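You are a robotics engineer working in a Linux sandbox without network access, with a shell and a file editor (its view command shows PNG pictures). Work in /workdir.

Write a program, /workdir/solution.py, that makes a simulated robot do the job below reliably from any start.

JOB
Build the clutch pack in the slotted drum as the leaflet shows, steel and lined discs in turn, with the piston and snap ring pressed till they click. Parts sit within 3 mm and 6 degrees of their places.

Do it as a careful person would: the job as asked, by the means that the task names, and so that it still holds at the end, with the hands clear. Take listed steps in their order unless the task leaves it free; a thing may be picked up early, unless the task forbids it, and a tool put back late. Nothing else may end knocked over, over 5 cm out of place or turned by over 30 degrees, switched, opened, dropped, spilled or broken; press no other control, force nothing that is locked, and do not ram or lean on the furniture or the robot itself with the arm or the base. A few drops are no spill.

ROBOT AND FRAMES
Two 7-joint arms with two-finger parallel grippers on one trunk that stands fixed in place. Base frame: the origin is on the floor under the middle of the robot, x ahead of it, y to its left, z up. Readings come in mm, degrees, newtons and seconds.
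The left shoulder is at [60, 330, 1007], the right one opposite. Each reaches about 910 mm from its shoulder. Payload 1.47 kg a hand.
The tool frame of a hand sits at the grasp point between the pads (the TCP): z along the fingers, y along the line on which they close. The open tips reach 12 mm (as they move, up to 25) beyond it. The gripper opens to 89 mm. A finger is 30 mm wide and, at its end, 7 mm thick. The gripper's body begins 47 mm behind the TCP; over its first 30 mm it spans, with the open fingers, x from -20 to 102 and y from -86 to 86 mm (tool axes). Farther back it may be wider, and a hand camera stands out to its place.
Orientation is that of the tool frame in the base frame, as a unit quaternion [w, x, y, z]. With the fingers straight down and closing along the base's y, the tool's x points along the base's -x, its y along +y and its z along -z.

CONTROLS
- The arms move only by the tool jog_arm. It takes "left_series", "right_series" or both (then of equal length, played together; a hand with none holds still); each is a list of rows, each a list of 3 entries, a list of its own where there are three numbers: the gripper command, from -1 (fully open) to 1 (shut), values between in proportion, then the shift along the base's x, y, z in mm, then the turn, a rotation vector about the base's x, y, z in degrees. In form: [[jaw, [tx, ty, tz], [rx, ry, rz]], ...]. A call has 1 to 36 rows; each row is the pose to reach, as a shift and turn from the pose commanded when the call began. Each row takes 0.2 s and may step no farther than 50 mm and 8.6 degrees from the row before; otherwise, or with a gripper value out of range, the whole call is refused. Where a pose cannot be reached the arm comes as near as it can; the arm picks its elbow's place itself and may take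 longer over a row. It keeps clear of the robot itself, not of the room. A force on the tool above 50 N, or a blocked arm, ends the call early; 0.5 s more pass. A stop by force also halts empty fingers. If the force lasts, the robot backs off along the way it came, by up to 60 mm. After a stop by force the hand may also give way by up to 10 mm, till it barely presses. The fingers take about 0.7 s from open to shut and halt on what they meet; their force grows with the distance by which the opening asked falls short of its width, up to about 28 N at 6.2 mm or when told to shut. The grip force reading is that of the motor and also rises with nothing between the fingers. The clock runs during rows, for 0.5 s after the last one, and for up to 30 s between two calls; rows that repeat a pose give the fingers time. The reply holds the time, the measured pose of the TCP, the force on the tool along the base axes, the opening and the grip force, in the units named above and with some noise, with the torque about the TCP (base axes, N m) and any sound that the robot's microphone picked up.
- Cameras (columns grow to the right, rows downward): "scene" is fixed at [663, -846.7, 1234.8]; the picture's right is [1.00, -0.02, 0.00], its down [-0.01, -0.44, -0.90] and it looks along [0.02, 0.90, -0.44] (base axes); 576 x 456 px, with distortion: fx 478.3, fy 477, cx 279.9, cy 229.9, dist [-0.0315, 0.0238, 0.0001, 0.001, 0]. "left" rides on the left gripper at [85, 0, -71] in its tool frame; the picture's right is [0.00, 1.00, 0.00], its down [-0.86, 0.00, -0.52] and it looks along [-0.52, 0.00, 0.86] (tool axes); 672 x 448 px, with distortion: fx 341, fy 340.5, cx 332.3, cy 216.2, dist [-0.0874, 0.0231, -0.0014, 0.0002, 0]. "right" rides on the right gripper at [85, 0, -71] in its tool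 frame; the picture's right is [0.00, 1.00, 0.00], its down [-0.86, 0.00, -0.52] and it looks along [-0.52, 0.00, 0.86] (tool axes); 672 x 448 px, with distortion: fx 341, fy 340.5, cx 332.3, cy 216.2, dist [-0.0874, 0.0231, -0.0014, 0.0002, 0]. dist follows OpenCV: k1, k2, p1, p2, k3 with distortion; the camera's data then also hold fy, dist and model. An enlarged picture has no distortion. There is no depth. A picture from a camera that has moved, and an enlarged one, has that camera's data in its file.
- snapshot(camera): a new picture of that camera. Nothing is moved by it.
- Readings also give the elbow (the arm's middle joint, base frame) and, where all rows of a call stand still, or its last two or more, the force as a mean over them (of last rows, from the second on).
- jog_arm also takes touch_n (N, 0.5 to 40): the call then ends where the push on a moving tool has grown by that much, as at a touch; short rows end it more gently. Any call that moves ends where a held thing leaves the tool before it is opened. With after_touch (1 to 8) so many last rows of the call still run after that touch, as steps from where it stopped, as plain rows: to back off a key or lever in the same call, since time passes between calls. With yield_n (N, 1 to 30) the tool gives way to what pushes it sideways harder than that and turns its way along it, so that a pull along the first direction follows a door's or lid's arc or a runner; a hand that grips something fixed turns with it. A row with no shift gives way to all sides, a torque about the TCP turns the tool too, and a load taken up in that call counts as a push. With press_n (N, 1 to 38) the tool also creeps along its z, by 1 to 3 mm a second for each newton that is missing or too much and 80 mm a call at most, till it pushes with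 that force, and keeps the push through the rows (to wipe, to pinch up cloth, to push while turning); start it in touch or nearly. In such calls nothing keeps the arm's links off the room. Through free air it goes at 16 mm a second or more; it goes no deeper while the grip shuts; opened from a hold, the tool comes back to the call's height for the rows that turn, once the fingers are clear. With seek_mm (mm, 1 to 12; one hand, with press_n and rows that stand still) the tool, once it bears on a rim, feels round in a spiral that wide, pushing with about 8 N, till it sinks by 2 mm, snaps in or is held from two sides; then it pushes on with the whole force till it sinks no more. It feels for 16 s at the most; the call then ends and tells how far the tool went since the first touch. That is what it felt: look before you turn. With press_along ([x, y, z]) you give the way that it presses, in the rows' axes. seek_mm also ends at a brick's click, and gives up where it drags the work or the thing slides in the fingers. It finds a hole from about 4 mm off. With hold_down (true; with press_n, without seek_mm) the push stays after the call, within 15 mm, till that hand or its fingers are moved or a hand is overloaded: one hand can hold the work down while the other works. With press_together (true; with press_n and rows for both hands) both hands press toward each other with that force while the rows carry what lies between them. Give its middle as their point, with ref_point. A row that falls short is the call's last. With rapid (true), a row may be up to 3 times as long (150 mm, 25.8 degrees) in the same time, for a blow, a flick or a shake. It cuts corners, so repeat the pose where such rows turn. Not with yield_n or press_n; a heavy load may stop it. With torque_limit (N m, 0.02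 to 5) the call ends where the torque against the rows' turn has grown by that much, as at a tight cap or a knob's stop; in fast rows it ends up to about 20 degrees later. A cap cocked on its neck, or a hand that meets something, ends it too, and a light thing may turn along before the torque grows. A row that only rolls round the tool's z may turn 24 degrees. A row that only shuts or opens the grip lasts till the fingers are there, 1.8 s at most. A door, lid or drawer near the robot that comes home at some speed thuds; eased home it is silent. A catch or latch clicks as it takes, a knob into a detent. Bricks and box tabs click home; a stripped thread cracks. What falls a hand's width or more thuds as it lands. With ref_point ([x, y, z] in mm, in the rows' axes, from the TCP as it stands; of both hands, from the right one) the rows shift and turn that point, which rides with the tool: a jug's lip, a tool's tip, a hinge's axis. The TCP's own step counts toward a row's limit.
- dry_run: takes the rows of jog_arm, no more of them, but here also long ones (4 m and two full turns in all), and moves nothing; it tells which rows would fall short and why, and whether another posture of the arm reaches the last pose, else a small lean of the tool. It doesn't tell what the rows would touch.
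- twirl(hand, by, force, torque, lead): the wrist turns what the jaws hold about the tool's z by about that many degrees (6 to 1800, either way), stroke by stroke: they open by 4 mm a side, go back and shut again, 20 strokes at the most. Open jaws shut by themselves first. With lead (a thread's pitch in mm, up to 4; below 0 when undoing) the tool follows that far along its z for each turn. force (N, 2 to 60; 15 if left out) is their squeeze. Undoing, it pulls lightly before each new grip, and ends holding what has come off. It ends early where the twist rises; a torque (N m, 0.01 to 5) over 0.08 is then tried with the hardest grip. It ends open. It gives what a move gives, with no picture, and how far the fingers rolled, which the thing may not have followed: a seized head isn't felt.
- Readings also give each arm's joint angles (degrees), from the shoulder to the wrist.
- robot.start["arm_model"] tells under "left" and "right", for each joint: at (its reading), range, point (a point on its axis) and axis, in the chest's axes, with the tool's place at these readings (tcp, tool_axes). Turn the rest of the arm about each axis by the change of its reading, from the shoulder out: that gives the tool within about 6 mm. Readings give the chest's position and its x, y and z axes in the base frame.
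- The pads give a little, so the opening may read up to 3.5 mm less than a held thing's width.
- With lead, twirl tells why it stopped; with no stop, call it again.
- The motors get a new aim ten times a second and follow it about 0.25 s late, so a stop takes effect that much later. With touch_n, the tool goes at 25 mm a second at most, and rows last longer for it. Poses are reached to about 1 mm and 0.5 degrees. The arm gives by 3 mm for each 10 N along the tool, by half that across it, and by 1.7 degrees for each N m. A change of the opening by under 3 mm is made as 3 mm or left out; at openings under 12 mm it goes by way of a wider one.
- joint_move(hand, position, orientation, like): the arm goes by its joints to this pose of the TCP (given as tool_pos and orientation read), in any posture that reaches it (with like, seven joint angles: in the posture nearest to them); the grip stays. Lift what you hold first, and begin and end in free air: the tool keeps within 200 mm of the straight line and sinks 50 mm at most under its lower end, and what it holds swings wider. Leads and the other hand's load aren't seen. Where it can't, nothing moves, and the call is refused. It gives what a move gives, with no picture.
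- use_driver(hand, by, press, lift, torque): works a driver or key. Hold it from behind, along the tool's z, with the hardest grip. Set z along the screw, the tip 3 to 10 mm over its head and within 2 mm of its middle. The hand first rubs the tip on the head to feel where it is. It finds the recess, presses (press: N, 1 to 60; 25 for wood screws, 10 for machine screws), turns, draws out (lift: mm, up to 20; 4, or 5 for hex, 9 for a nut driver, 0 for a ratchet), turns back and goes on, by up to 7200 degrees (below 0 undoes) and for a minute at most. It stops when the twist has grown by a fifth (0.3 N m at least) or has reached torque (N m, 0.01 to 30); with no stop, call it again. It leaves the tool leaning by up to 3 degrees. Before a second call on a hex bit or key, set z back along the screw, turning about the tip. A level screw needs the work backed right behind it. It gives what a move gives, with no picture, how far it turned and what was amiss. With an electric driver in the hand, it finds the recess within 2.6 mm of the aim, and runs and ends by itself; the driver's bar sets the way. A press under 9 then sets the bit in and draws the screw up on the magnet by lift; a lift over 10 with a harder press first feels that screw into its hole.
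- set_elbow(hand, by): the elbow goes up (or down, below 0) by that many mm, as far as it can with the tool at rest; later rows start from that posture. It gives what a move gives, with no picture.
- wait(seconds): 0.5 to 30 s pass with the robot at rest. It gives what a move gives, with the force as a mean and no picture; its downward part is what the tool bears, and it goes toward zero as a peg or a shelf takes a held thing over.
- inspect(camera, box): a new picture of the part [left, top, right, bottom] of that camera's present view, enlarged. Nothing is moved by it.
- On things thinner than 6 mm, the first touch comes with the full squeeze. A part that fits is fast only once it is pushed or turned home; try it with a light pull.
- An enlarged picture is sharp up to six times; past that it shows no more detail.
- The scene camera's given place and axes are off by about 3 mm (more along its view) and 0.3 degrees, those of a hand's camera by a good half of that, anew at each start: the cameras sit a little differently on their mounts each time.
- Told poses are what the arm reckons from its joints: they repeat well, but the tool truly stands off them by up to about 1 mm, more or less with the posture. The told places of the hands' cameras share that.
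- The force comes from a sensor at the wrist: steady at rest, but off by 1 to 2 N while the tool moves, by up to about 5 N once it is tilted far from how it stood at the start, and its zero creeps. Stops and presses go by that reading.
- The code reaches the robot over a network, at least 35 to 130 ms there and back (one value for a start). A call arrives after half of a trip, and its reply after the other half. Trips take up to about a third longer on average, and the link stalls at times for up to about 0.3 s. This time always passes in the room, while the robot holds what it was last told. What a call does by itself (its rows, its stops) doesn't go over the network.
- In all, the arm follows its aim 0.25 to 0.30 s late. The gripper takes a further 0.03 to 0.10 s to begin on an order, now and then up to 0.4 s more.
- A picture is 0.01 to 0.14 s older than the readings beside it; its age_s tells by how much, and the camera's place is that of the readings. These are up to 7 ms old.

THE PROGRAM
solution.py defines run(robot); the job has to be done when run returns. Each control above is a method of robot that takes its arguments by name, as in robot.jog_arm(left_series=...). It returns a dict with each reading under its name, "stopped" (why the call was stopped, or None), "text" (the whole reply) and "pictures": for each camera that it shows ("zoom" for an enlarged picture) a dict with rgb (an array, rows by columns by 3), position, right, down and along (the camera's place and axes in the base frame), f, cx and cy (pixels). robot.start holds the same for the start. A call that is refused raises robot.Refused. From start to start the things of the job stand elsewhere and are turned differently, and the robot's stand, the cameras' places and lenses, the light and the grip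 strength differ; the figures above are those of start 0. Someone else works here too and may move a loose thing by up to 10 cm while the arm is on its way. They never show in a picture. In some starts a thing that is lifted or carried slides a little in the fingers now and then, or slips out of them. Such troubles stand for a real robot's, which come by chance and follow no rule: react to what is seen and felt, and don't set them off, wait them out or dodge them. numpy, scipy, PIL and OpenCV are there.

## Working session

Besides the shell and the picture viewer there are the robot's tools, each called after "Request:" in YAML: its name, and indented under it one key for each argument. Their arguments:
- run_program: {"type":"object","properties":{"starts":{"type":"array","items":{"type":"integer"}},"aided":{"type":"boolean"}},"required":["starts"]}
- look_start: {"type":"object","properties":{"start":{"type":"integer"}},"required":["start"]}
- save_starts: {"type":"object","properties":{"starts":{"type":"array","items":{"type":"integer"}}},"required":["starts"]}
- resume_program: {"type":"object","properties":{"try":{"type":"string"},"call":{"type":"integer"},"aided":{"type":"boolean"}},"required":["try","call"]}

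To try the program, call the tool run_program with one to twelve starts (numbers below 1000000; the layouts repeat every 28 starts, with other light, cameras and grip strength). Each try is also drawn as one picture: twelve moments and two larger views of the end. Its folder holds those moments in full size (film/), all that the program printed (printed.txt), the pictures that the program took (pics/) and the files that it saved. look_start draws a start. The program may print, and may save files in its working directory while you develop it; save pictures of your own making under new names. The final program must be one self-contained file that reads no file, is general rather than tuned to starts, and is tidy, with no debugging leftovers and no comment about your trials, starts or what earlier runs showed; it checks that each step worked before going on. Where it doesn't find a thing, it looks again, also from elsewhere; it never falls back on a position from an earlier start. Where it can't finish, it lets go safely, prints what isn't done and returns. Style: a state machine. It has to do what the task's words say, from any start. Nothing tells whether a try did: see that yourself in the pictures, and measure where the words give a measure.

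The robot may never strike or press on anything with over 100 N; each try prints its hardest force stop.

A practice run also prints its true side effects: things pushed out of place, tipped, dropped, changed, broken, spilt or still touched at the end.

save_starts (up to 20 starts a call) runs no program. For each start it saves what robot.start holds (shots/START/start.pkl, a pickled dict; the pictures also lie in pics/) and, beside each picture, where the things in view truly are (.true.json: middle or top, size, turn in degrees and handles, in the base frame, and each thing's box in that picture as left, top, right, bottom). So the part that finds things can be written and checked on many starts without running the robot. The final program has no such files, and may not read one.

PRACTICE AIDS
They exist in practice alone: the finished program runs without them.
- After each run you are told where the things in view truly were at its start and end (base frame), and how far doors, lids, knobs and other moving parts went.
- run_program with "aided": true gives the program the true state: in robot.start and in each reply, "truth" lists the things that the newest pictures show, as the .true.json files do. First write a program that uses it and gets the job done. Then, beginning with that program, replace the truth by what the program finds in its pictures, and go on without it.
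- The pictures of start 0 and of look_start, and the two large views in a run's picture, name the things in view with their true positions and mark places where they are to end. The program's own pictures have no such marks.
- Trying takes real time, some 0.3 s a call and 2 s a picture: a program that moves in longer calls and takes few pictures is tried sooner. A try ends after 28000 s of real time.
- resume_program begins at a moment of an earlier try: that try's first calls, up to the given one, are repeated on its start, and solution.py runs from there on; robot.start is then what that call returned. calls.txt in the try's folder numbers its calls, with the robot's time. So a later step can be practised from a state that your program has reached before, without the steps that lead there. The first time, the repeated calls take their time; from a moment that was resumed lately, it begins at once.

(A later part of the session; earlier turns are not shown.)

View /workdir/tmp/m.png

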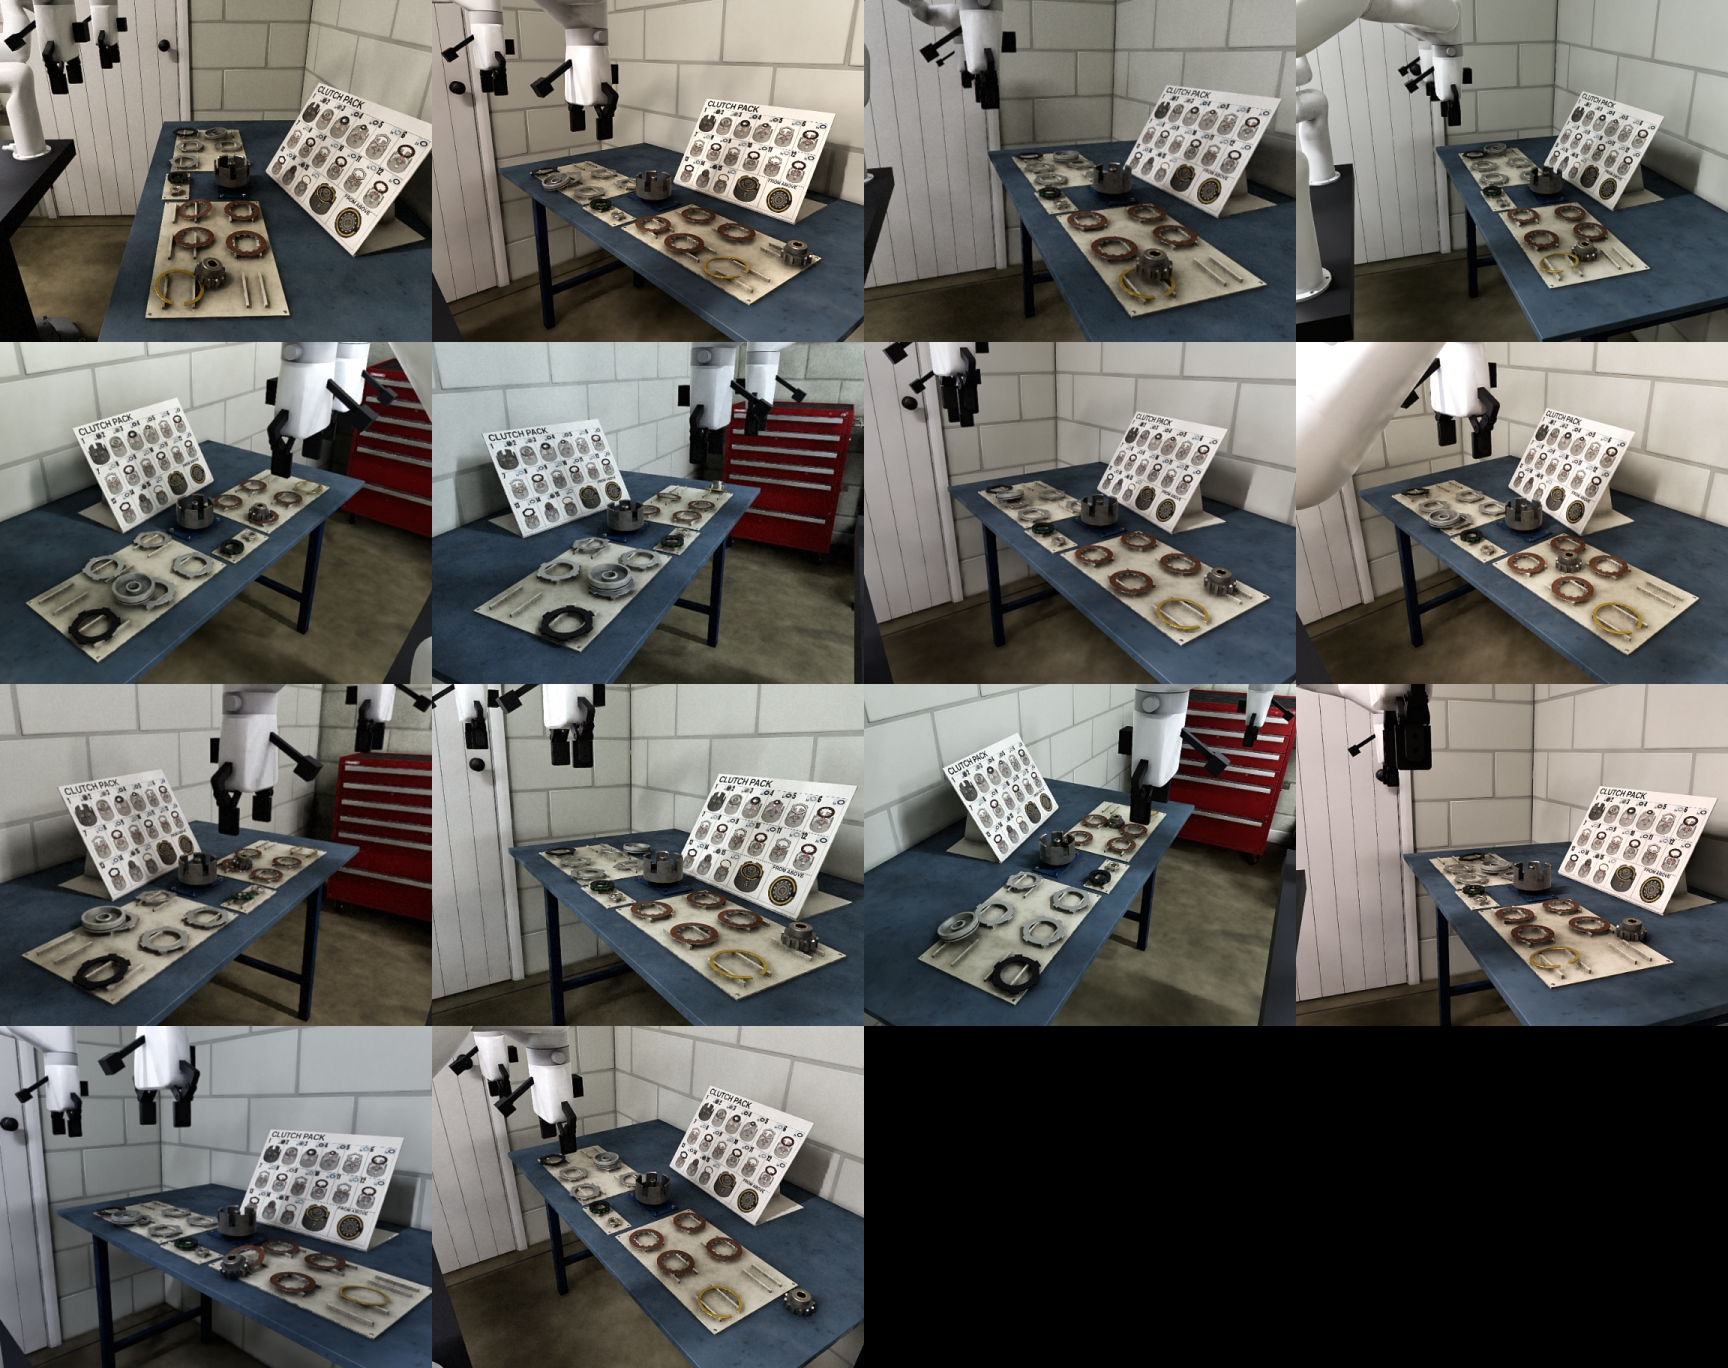

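```bash
cd /workdir && sed -n 308,372p runs/035_start5/log.txt | cut -c1-190; grep -h "lean" runs/035_start*/log.txt | grep -v "^#" | awk '{print $1, $(NF-8), $(NF-7),$(NF-6),$(NF-5),$(NF-4)}' | sort | uniq -c | sort -k2,2 -k1,1nr | awk '{printf "%s ", $0; print ""}' | head -70
```

```text
    seen lined  [744.5   0.8 816.5] t0.5 y-90.1 s0.88 [-0.6  0.3  0.2] TRUE [744.0, 0.0, 815.0] t0 y-90 err [0.5 0.8 0.3]
#484 t=649 step_done
PRINT Step 11: the lined disc is in.
#484 t=649 choose
#484 t=649 examine
    backin [621.8 426.7 767.1] t1.3 y0.2 s0.73 TRUE [621.0, 426.0, 764.0] t0 y-60 err [0.8 0.8 1.1] l lean 12 depth 9 w40 cost 2.5 dir 10
#489 t=660 take
   #491 l touch_n 617.3 425.3 784.3 F -0.1 0.4 0.0 w 33.6 g 0.0 
   #492 l 617.7 425.3 784.4 F 0.2 0.2 -0.3 w 47.5 g 0.1 
    held [-2.4  0.1 -8.5] [-3.7 21.8 -0.3] s0.85 tilt 21.3 yaw -0.0 TRUE [619.0, 427.0, 784.0] t21 y-61 err [-0.1  0.1  0. ]
    joints None
#494 t=666 carry
    NOT HELD TRUE [716.0, 46.0, 799.0] t61 y-39 err [ 30.5 -46.   44.7]
#496 t=673 recover
#497 t=675 check
   #498 l 695.7 23.8 883.6 F 0.5 0.8 -0.3 w 88.8 g 0.2 
    drum [746.5   0.  827.6] y-89.9 moved [-0.1  0.2 -0. ] s0.79 n696 TRUE [745.0, 0.0, 791.0] t0 y-90 err
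    seen None None TRUE [716.0, 46.0, 799.0] t61 y-39 err [ 30.5 -46.   19.8]
#501 t=677 survey
    hub[-119,-476,-36]t19s0.61 snap[-121,-424,-54]t4s0.51
    cpu 5
#519 t=704 choose
#519 t=704 plan_aside
#519 t=704 examine
    hub [ 625.  -476.7  790.3] t19.5 y-5.0 s0.61 TRUE [625.0, -471.0, 775.0] t19 y-111 err [ 0.2 -0.2 -0.3] r lean 0 depth 12 w38 cost 0.9 dir -14
#523 t=714 take
   #525 r touch_n 624.0 -480.7 801.7 F 0.7 -1.0 -0.7 w 45.6 g 0.1 
   #526 r 624.1 -480.7 801.9 F 0.7 -0.4 -0.4 w 37.7 g 28.2 
    held [ 0.9 -0.5  0.5] [-0.9 -0.4  0.8] s0.77 tilt 18.9 yaw -4.2 TRUE [625.0, -471.0, 803.0] t19 y-111 err [ 0.9 -0.2  0.3]
    joints None
#528 t=721 carry
    held [ 1.4 -0.5  0.8] [-1.  -0.5  0.7] s0.72 tilt 0.3 yaw -10.0 TRUE [754.0, -409.0, 857.0] t1 y-116 err [ 1.1 -0.1  1. ]
    drop 0.0 dir -21 to [ 754.  -409.3  806.7]
#530 t=724 lower
   #532 r touch_n 753.7 -409.4 807.2 F 0.9 -0.9 -4.3 w 37.7 g 27.8 
#532 t=730 let_go
   #533 r 753.7 -409.4 807.4 F 0.9 -0.7 -0.8 w 43.2 g 0.0 
#534 t=734 choose
#534 t=734 survey
    snap[-122,-421,-63]t1s0.81 hub[10,-409,-32]t0s0.66
#552 t=761 choose
#552 t=761 plan_aside
#552 t=761 examine
    hub [ 754.5 -409.   795.3] t0.8 y-11.3 s0.66 TRUE [754.0, -409.0, 778.0] t0 y-116 err [0.7 0.1 0.8] r lean 0 depth 12 w38 cost 0.7 dir -11
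#556 t=770 take
   #558 r touch_n 754.5 -408.7 807.8 F 0.6 -1.2 -0.4 w 45.6 g 0.0 
   #559 r 754.4 -408.9 807.9 F 1.2 -0.8 1.3 w 37.7 g 28.0 
    held [ 0.6 -0.1 -0.3] [-0.6 -0.1 -0.7] s0.75 tilt 0.6 yaw -12.0 TRUE [754.0, -409.0, 806.0] t0 y-116 err [0.7 0.1 0.4]
    joints None
#561 t=777 carry
    held [ 1.   0.5 -0.2] [-0.3 -0.   0.2] s0.68 tilt 0.5 yaw 30.9 TRUE [590.0, 39.0, 857.0] t1 y-74 err [0.5 0.9 0.6]
    drop 0.0 dir 30 to [590.5  37.5 807.6]
#563 t=784 lower
   #565 r touch_n 589.8 37.4 808.1 F 0.6 -0.8 -3.9 w 37.7 g 27.8 
#565 t=790 let_go
   #566 r 590.2 37.7 807.3 F 0.8 -1.3 -0.7 w 43.2 g 0.1 
#567 t=793 choose
#567 t=793 survey
    snap[-122,-421,-62]t1s0.83 hub[-155,38,-35]t3s0.46
    cpu 6
#586 t=821 choose
#586 t=821 plan_aside
#586 t=821 examine
    hub [590.2  38.2 795.2] t0.5 y0.2 s0.46 TRUE [590.0, 37.0, 778.0] t0 y-75 err [0.3 1.3 0.7] r lean 0 depth 12 w38 cost 0.9 dir 30
#590 t=835 take
      2 backin lean 24 depth 6 w46 
      1 backin lean 12 depth 9 w40 
      1 backin lean 9 depth 8 w40 
     14 hub lean 0 depth 12 w38 
      6 hub lean 3 depth 12 w38 
      2 hub lean 12 depth 12 w38 
      1 hub lean 21 depth 12 w38 
      7 lined lean 12 depth 5 w36 
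      4 lined lean 15 depth 6 w36 
      2 lined lean 21 depth 8 w36 
      1 lined lean 12 depth 4 w36 
      1 lined lean 18 depth 5 w36 
      1 lined lean 9 depth 4 w36 
      2 piston lean 21 depth 12 w34 
      2 piston lean 9 depth 12 w34 
      1 piston lean 15 depth 12 w34 
      1 piston lean 27 depth 12 w34 
      2 snap lean 21 depth 7 w58 
      1 snap lean 0 depth 5 w55 
      1 snap lean 9 depth 8 w55 
      4 spring lean 15 depth 10 w59 
      1 spring lean 12 depth 9 w59 
      1 spring lean 9 depth 9 w59 
      9 steel lean 6 depth 6 w41 
      5 steel lean 18 depth 5 w46 
      3 steel lean 21 depth 5 w47 
      3 steel lean 24 depth 5 w47 
      2 steel lean 24 depth 6 w46 
      2 steel lean 9 depth 8 w40 
      3 thrust lean 9 depth 7 w34 
      1 thrust lean 15 depth 6 w34 
```

```bash
cd /workdir && for s in 0 4 6; do n=$(grep -n "Step 12" runs/035_start$s/log.txt | cut -d: -f1); m=$(grep -n "Step 13" runs/035_start$s/log.txt | cut -d: -f1); echo "== $s"; sed -n "${n},${m}p" runs/035_start$s/log.txt | cut -c1-165; done
```

```text
== 0
PRINT Step 12: the backing disc is in.
#550 t=812 choose
#550 t=812 examine
    hub [ 680.6 -328.5  791. ] t10.7 y-5.2 s0.51 TRUE [677.0, -329.0, 776.0] t11 y40 err [ 0.6 -0.  -1.2] r lean 21 depth 12 w38 cost 3.0 dir 5
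#555 t=822 take
   #557 r touch_n 682.0 -327.7 806.0 F 0.6 0.5 -0.4 w 45.4 g 0.1 
   #558 r 682.1 -327.9 806.3 F 0.3 0.4 -0.5 w 37.1 g 27.8 
    held [0.1 0.  1.4] [-0.4 -0.8 -0. ] s0.67 tilt 9.9 yaw -5.2 TRUE [678.0, -328.0, 803.0] t11 y40 err [ 0.6 -0.8  0.7]
    joints None
#560 t=829 carry
    held [ 1.2 -0.3 -1.9] [-0.3 -3.5 -0. ] s0.67 tilt 2.9 yaw 15.1 TRUE [745.0, 50.0, 853.0] t1 y59 err [ 1.9 -0.1  1.1]
    drum [745.4  49.5 826.9] y-89.9 moved [-0.  0. -0.] s0.68 n160 TRUE [745.0, 50.0, 791.0] t0 y-90 er
    drop 0.0 dir 25 to [744.2  49.2 848.8]
#562 t=836 lower
   #564 r touch_n 744.1 49.9 878.3 F -0.3 1.1 -4.9 w 37.1 g 27.7 
   #568 r 744.3 49.8 875.7 F 0.3 0.2 -3.7 w 37.1 g 28.3 
   #569 r 744.3 49.7 875.7 F 0.8 0.0 -3.2 w 37.1 g 28.1 
   #570 r 745.0 49.3 875.1 F 1.5 1.5 -2.6 w 37.1 g 27.8 
   #571 r 745.2 49.0 874.3 F 2.0 1.3 -5.8 w 37.1 g 27.5 
   #572 r 745.3 49.1 873.6 F 0.9 1.0 -5.5 w 37.1 g 28.2 
   #573 r 745.7 49.2 872.5 F -0.1 1.0 -5.1 w 37.1 g 27.5 
   #579 r 745.9 49.0 862.7 F -0.8 1.4 -4.7 w 37.1 g 27.9 
   #580 r 745.9 49.0 862.5 F -1.0 1.0 -2.7 w 37.1 g 27.9 
   #581 r 746.0 48.9 862.4 F -0.6 1.0 1.2 w 37.1 g 27.9 
    #581 ASTRAY False [0.2 0.2 3.6] [ 0.5 -0.1 -0.1] stretch 639 [25.8, 63.3, 7.7, 42.6, -7.9, 56.6, 6.7] [314.0, -199.1, 1092.0] []
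   #582 r 746.0 48.9 862.4 F 0.0 1.2 1.5 w 37.1 g 28.0 
#586 t=859 mesh
   #587 r press_n 745.2 48.6 857.6 F 2.0 -0.4 3.5 w 37.1 g 28.1 
   #588 r press_n 744.7 48.6 857.1 F 1.5 -0.9 2.1 w 37.1 g 27.5 
   #589 r press_n 745.5 49.3 852.3 F 2.5 0.6 2.6 w 37.1 g 28.5 
   #590 r press_n 744.5 49.6 848.9 F 0.7 0.2 2.8 w 37.1 g 27.9 
#590 t=875 let_go
   #591 r 744.4 49.7 848.8 F -0.4 0.5 -1.1 w 42.9 g 0.0 
#593 t=879 check
   #594 r 744.4 50.1 867.7 F 0.1 0.8 -0.8 w 88.3 g 0.0 
    drum [745.2  50.  826.9] y-91.3 moved [-0.2  0.5  0. ] s0.64 n631 TRUE [745.0, 50.0, 791.0] t0 y-91 er
    seen hub [745.   49.9 831.4] t0.3 y-76.2 s0.67 [-0.2 -0.   0.5] TRUE [744.0, 50.0, 814.0] t0 y59 err [ 1.  -0.   0.9]
#598 t=883 step_done
PRINT Step 13: the hub is in.
== 4
PRINT Step 12: the backing disc is in.
#565 t=818 choose
#565 t=818 examine
    hub [589.5 -12.4 793.6] t0.5 y-79.6 s0.49 TRUE [589.0, -12.0, 778.0] t0 y-155 err [ 0.5 -0.3 -0.9] r lean 12 depth 12 w38 cost 2.3 dir 30
#570 t=830 take
   #572 r touch_n 592.2 -10.6 807.6 F -0.1 0.1 0.7 w 46.1 g 0.0 
   #573 r 592.4 -10.8 807.9 F -0.4 -0.5 1.5 w 37.8 g 28.0 
    held [-0.3  1.   1.7] [ 0.4 -0.1 -0.4] s0.71 tilt 0.8 yaw -79.8 TRUE [588.0, -12.0, 806.0] t0 y-155 err [1.5 0.5 0.5]
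    joints None
#575 t=837 carry
    held [-0.4  0.7  1.6] [ 0.2 -0.  -0.4] s0.74 tilt 0.2 yaw -74.5 TRUE [742.0, -50.0, 855.0] t0 y-150 err [1.4 0.4 0.3]
    drum [745.  -49.8 825.8] y-89.7 moved [ 0.2  0.1 -0. ] s0.74 n173 TRUE [745.0, -50.0, 791.0] t0 y-90 e
    drop 0.0 dir 36 to [747.  -48.5 842.8]
#577 t=841 lower
   #579 r touch_n 747.1 -48.1 872.3 F -0.3 -0.1 -3.3 w 37.8 g 27.9 
   #585 r 747.5 -48.5 868.1 F 0.7 0.2 -2.1 w 37.8 g 27.5 
   #586 r 747.5 -48.2 867.2 F 1.0 0.3 -3.4 w 37.8 g 28.1 
   #587 r 747.4 -48.2 865.5 F 0.1 0.1 -3.6 w 37.8 g 27.4 
   #596 r 748.0 -47.7 852.4 F -0.4 -0.5 -3.3 w 37.8 g 27.7 
   #597 r 748.0 -47.8 852.1 F -1.5 -1.0 0.2 w 37.8 g 27.6 
   #598 r 747.8 -48.0 852.0 F 1.9 0.9 1.2 w 37.8 g 29.0 
   #599 r 748.0 -48.0 851.9 F -0.2 -0.4 3.7 w 37.8 g 28.7 
#603 t=864 mesh
   #604 r press_n 747.5 -48.3 847.0 F 1.6 -0.8 3.6 w 37.8 g 27.8 
   #605 r press_n 746.6 -49.1 844.5 F 3.1 -0.6 -0.3 w 37.1 g 27.3 
   #606 r press_n 746.6 -48.8 843.6 F -2.0 -1.5 2.3 w 37.1 g 28.0 
#606 t=876 let_go
   #607 r 746.6 -48.7 843.8 F -0.2 0.0 0.9 w 42.9 g 0.0 
    #607 ASTRAY True [-0.4 -0.2 -5.8] [ 0.  -0.1 -0.4] stretch 623 [12.1, 57.2, 18.2, 56.0, -14.5, 57.2, -8.1] [324.1, -257.1, 1124.0] []
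#609 t=880 check
   #610 r 747.1 -48.6 865.3 F -0.2 0.1 0.4 w 89.0 g 0.1 
    drum [745.  -49.9 825.8] y-91.0 moved [ 0.  -0.1 -0. ] s0.74 n631 TRUE [745.0, -50.0, 791.0] t0 y-96 e
    seen hub [744.8 -49.8 829.7] t0.4 y-79.9 s0.76 [-0.2  0.1 -0.1] TRUE [744.0, -50.0, 814.0] t0 y-155 err [ 0.7  0.3 -0.8]
#613 t=884 step_done
PRINT Step 13: the hub is in.
== 6
PRINT Step 12: the backing disc is in.
#546 t=781 choose
#546 t=781 examine
    hub [ 746.3 -447.5  794.5] t0.5 y-4.3 s0.57 TRUE [746.0, -447.0, 778.0] t0 y-140 err [ 0.4 -0.5  0. ] r lean 12 depth 12 w38 cost 2.2 dir -14
#551 t=791 take
   #553 r touch_n 749.5 -447.7 809.4 F -0.4 -0.2 -0.7 w 45.9 g 0.0 
   #554 r 749.5 -448.1 809.6 F -0.4 -0.3 -0.5 w 37.2 g 27.5 
    held [ 0.3 -0.5  0.6] [-0.4 -0.6 -0.1] s0.74 tilt 0.9 yaw -4.1 TRUE [746.0, -446.0, 806.0] t0 y-139 err [ 1.  -1.3  0.9]
    joints None
#556 t=798 carry
    held [-0.   0.3  0.6] [ 0.2 -0.6 -0.1] s0.75 tilt 0.4 yaw 45.5 TRUE [744.0, -50.0, 856.0] t1 y-90 err [0.5 1.4 0.7]
    drum [745.  -49.5 826.4] y-89.8 moved [-0.3  0.2 -0. ] s0.77 n169 TRUE [745.0, -50.0, 791.0] t0 y-90 e
    drop 0.0 dir 35 to [747.9 -47.7 844.4]
#558 t=804 lower
   #560 r touch_n 748.3 -47.1 874.2 F -0.8 -0.3 -5.1 w 37.2 g 27.7 
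   #574 r 748.5 -47.1 858.6 F -0.4 -1.3 -4.8 w 37.2 g 28.0 
   #575 r 748.6 -47.2 858.5 F -1.7 -1.6 -1.2 w 37.2 g 27.6 
   #576 r 748.4 -47.5 858.4 F 0.1 0.1 -0.2 w 37.2 g 28.0 
    #576 ASTRAY False [0.7 0.9 2.7] [ 0.2 -0.1  0.3] stretch 625 [19.0, 56.0, 5.1, 53.8, -1.8, 58.9, -13.4] [316.1, -236.8, 1127.1] []
   #577 r 748.4 -47.5 858.3 F -1.1 -0.4 2.1 w 37.2 g 28.1 
#581 t=824 mesh
   #582 r press_n 748.1 -47.4 845.4 F -0.3 -0.7 2.4 w 37.2 g 28.0 
#582 t=828 let_go
   #583 r 748.2 -47.4 845.6 F -0.9 -0.4 -0.9 w 42.8 g 0.0 
    #584 ASTRAY False [-0.6  0.6 -4.1] [-0.2  0.2 -0. ] stretch 626 [19.3, 55.7, 4.9, 53.6, -2.0, 59.4, -12.9] [314.9, -236.0, 1129.0] []
#585 t=832 check
   #586 r 748.5 -47.3 867.6 F -0.9 -0.3 -1.3 w 88.8 g 0.0 
    drum [745.1 -49.5 826.4] y-89.5 moved [ 0.1 -0.  -0. ] s0.76 n633 TRUE [745.0, -50.0, 791.0] t0 y-90 e
    seen hub [745.  -49.5 829.8] t0.4 y-74.4 s0.74 [-0.2  0.  -0.6] TRUE [745.0, -50.0, 814.0] t0 y-90 err [-0.1  0.6 -0.7]
#589 t=835 step_done
PRINT Step 13: the hub is in.
```

```bash
cd /workdir && grep -h "seen" runs/035_start{0,4,5,6}/log.txt | cut -c1-140 | sed 's/^ *seen //' | sort | awk '{print}' | head -70
```

```text
None None TRUE [716.0, 46.0, 799.0] t61 y-39 err [ 30.5 -46.   19.8]
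backin [744.9  48.8 820.3] t0.8 y-90.5 s0.75 [ 0.3 -0.7  0.1] TRUE [745.0, 49.0, 818.0] t0 y-150 err [-0.1 -0.2  0.3]
backin [745.5 -49.1 818.7] t1.9 y-89.7 s0.76 [0.5 0.  0.3] TRUE [745.0, -50.0, 818.0] t0 y-90 err [ 0.4  0.9 -1.3]
backin [746.1 -49.6 820. ] t0.4 y-89.7 s0.76 [ 0.5 -0.2 -0.1] TRUE [746.0, -50.0, 818.0] t0 y-90 err [0.1 0.4 0. ]
hub [744.8 -49.8 829.7] t0.4 y-79.9 s0.76 [-0.2  0.1 -0.1] TRUE [744.0, -50.0, 814.0] t0 y-155 err [ 0.7  0.3 -0.8]
hub [745.   49.9 831.4] t0.3 y-76.2 s0.67 [-0.2 -0.   0.5] TRUE [744.0, 50.0, 814.0] t0 y59 err [ 1.  -0.   0.9]
hub [745.  -49.5 829.8] t0.4 y-74.4 s0.74 [-0.2  0.  -0.6] TRUE [745.0, -50.0, 814.0] t0 y-90 err [-0.1  0.6 -0.7]
lined  [744.2   0.6 811.8] t0.8 y-87.5 s0.77 [-1.   0.1  0.3] TRUE [744.0, 0.0, 810.0] t0 y-88 err [0.2 0.6 0.6]
lined  [744.3 -49.4 815. ] t0.2 y-90.0 s0.81 [-0.5  0.5  0. ] TRUE [744.0, -49.0, 815.0] t0 y-90 err [ 0.3 -0.4 -1.2]
lined  [744.5   0.8 816.5] t0.5 y-90.1 s0.88 [-0.6  0.3  0.2] TRUE [744.0, 0.0, 815.0] t0 y-90 err [0.5 0.8 0.3]
lined  [745.1   1.3 801.9] t0.5 y-90.1 s0.89 [-0.2  1.  -0. ] TRUE [745.0, 1.0, 801.0] t0 y-90 err [ 0.1  0.3 -0.3]
lined  [745.1  48.1 806.4] t0.3 y-90.1 s0.88 [ 0.5 -1.3 -0.2] TRUE [745.0, 49.0, 805.0] t0 y-30 err [ 0.1 -0.9  0.2]
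lined  [745.4 -49.2 815.1] t0.0 y-90.2 s0.87 [ 0.2  0.5 -0.5] TRUE [745.0, -50.0, 815.0] t0 y-60 err [ 0.4  0.8 -1.1]
lined  [745.4 -49.4 800.7] t0.5 y-90.1 s0.79 [ 0.2  0.5 -0.5] TRUE [745.0, -50.0, 801.0] t0 y-90 err [ 0.4  0.6 -1.5]
lined  [745.5  -0.8 806.7] t0.4 y-90.0 s0.87 [ 0.3 -1.2 -0. ] TRUE [745.0, -2.0, 805.0] t0 y-90 err [0.5 1.2 0.5]
lined  [745.5  50.1 816.3] t0.1 y-89.8 s0.83 [0.1 0.6 0.2] TRUE [745.0, 50.0, 815.0] t0 y-90 err [0.5 0.1 0.1]
lined  [745.6 -49.  809.9] t0.3 y-89.8 s0.89 [ 0.7  1.1 -0.3] TRUE [745.0, -49.0, 810.0] t0 y-60 err [ 0.6 -0.  -1.3]
lined  [745.8 -50.6 800.5] t0.1 y-89.6 s0.86 [ 0.9 -0.6 -0.1] TRUE [746.0, -51.0, 801.0] t0 y-90 err [-0.2  0.4 -1.7]
lined  [746.  -50.5 805.2] t0.1 y-89.5 s0.84 [ 0.9 -0.5 -0.1] TRUE [746.0, -51.0, 805.0] t0 y-90 err [-0.   0.5 -1. ]
lined  [746.  -50.6 805.9] t0.1 y-89.2 s0.84 [ 0.7 -0.9 -0.1] TRUE [746.0, -51.0, 805.0] t0 y-89 err [ 0.   0.4 -0.3]
lined  [746.2 -50.4 810.6] t0.1 y-89.2 s0.89 [ 1.  -0.6 -0.2] TRUE [746.0, -51.0, 810.0] t0 y-59 err [ 0.2  0.6 -0.6]
lined  [746.4  49.6 801.8] t0.5 y-89.6 s0.79 [0.9 0.  0.1] TRUE [746.0, 50.0, 801.0] t0 y-90 err [ 0.4 -0.4 -0.4]
lined  [747.   49.2 811.7] t0.3 y-89.9 s0.82 [ 1.3 -0.2  0.4] TRUE [746.0, 50.0, 810.0] t0 y-150 err [ 1.  -0.8  0.5]
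piston [744.5  49.2 798.3] t0.7 y-90.1 s0.72 [-0.1  0.   1.3] TRUE [745.0, 50.0, 789.0] t0 y-166 err [-0.5 -0.7  0.3]
piston [745.4 -49.7 796.3] t0.4 y-89.9 s0.75 [-0.  -0.2  1.1] TRUE [745.0, -50.0, 789.0] t0 y-6 err [ 0.4  0.4 -1.7]
piston [745.5 -49.6 797.8] t1.1 y-89.7 s0.70 [ 0.2 -0.1  0.9] TRUE [745.0, -50.0, 789.0] t0 y126 err [ 0.6  0.6 -0.2]
piston [746.2   0.1 798.1] t0.6 y-89.7 s0.69 [-0.1  0.3  0.5] TRUE [745.0, 0.0, 789.0] t0 y-178 err [1.2 0.1 0.1]
snap r [744.5 -49.3 823.7] t1.3 y-89.3 s0.61 [-0.3  0.2  2.1] TRUE [745.0, -49.0, 823.0] t0 y-89 err [-0.5 -0.4 -0.3]
snap r [745.2 -49.9 824.3] t1.3 y-92.7 s0.65 [ 0.4 -0.   3.3] TRUE [745.0, -49.0, 823.0] t0 y-93 err [ 0.2 -0.9  0.3]
snap r [745.5  49.7 825. ] t0.6 y-92.3 s0.80 [ 0.4 -0.2  2.9] TRUE [745.0, 51.0, 823.0] t0 y-92 err [ 0.5 -1.3  1. ]
spring [744.1  50.1 792. ] t0.7 y-0.1 s0.77 [-0.5  0.7 -2. ] TRUE [745.0, 51.0, 789.0] t0 y-87 err [-0.9 -0.8 -1.5]
spring [744.6 -49.1 791.3] t0.6 y0.1 s0.76 [-0.5  0.6 -1.5] TRUE [744.0, -49.0, 789.0] t0 y-92 err [ 0.7 -0.1 -2.2]
spring [744.9 -50.  791.7] t1.4 y0.3 s0.65 [-0.5  0.3 -1.7] TRUE [745.0, -51.0, 789.0] t0 y-90 err [-0.1  0.9 -1.8]
spring [746.8  -0.6 793.5] t2.6 y0.0 s0.70 [ 0.7 -0.6 -1.1] TRUE [746.0, -1.0, 789.0] t0 y-95 err [0.8 0.6 0. ]
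steel  [744.2 -49.4 797.6] t0.5 y-89.8 s0.77 [-0.7 -0.3 -0. ] TRUE [744.0, -50.0, 798.0] t0 y-30 err [ 0.2  0.6 -1.6]
steel  [744.4 -49.7 807.1] t1.0 y-89.8 s0.78 [-0.6 -0.7 -0.2] TRUE [744.0, -50.0, 808.0] t0 y-30 err [ 0.4  0.3 -2.1]
steel  [744.6  48.9 814.1] t0.5 y-90.0 s0.81 [ 0.3 -0.4  0.3] TRUE [745.0, 50.0, 813.0] t0 y-90 err [-0.3 -1.1 -0.1]
steel  [744.7 -50.1 802.3] t0.2 y-89.6 s0.77 [-0.2 -0.4 -0.7] TRUE [745.0, -50.0, 803.0] t0 y-30 err [-0.3 -0.1 -1.9]
steel  [744.8  48.8 799.3] t0.0 y-90.0 s0.78 [ 0.2 -0.5 -0. ] TRUE [745.0, 49.0, 798.0] t0 y-90 err [-0.2 -0.2  0.1]
steel  [744.8  48.8 808.5] t0.7 y-90.6 s0.76 [ 0.2 -0.6 -0.5] TRUE [745.0, 50.0, 808.0] t0 y-90 err [-0.2 -1.2 -0.7]
steel  [745.  -49.6 813.3] t0.9 y-89.8 s0.83 [-0.3 -0.3 -0.5] TRUE [745.0, -50.0, 813.0] t0 y-91 err [ 0.   0.4 -0.9]
steel  [745.1 -48.7 812.1] t0.2 y-89.6 s0.79 [0.  0.5 0. ] TRUE [745.0, -49.0, 813.0] t0 y-90 err [ 0.1  0.3 -2.1]
steel  [745.2 -49.1 807.9] t0.9 y-89.7 s0.78 [-0.1  0.4 -1. ] TRUE [745.0, -49.0, 808.0] t0 y-90 err [ 0.2 -0.  -1.3]
steel  [745.2 -49.9 803.8] t0.8 y-89.6 s0.77 [ 0.  -0.1  0.2] TRUE [745.0, -50.0, 803.0] t0 y-30 err [ 0.2  0.1 -0.4]
steel  [745.6 -49.2 799.3] t0.8 y-89.8 s0.79 [ 0.3  0.4 -0. ] TRUE [745.0, -50.0, 798.0] t0 y-30 err [0.6 0.8 0.1]
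steel  [745.9  49.1 803.7] t0.9 y-89.9 s0.75 [ 0.2 -0.3 -0.4] TRUE [745.0, 50.0, 803.0] t0 y-90 err [ 0.9 -0.9 -0.5]
steel  [746.    0.7 803.9] t1.5 y-89.4 s0.73 [-0.3  1.2 -0.9] TRUE [745.0, 0.0, 803.0] t0 y-90 err [ 1.1  0.7 -0.3]
steel  [746.4  -0.2 799.5] t0.6 y-89.8 s0.80 [ 0.1 -0.2 -0.5] TRUE [745.0, -1.0, 798.0] t0 y-30 err [1.4 0.8 0.3]
steel  [746.8  -0.1 813.9] t0.2 y-89.8 s0.75 [ 0.2  0.1 -0.5] TRUE [745.0, 0.0, 813.0] t0 y-90 err [ 1.8 -0.1 -0.3]
steel  [746.9  -0.5 808.5] t1.9 y-89.5 s0.67 [ 0.4 -0.1 -1.1] TRUE [745.0, -1.0, 808.0] t0 y-90 err [ 1.8  0.5 -0.7]
thrust [744.7  49.  797.2] t1.7 y-79.2 s0.67 [ 0.1 -0.2 -0.7] TRUE [745.0, 50.0, 796.0] t0 y-34 err [-0.4 -1.  -0.8]
thrust [744.9 -50.1 795.6] t2.1 y-74.6 s0.74 [-0.1 -0.2 -1.2] TRUE [745.0, -50.0, 796.0] t0 y-150 err [-0.1 -0.1 -2.4]
thrust [745.  -49.5 796.6] t1.0 y-71.8 s0.71 [-0.1  0.2 -0.8] TRUE [745.0, -50.0, 796.0] t0 y-147 err [ 0.   0.5 -1.4]
thrust [746.6  -0.  798.6] t0.7 y-72.9 s0.75 [ 0.2  0.1 -0. ] TRUE [745.0, 0.0, 796.0] t0 y-28 err [ 1.6 -0.   0.6]
```

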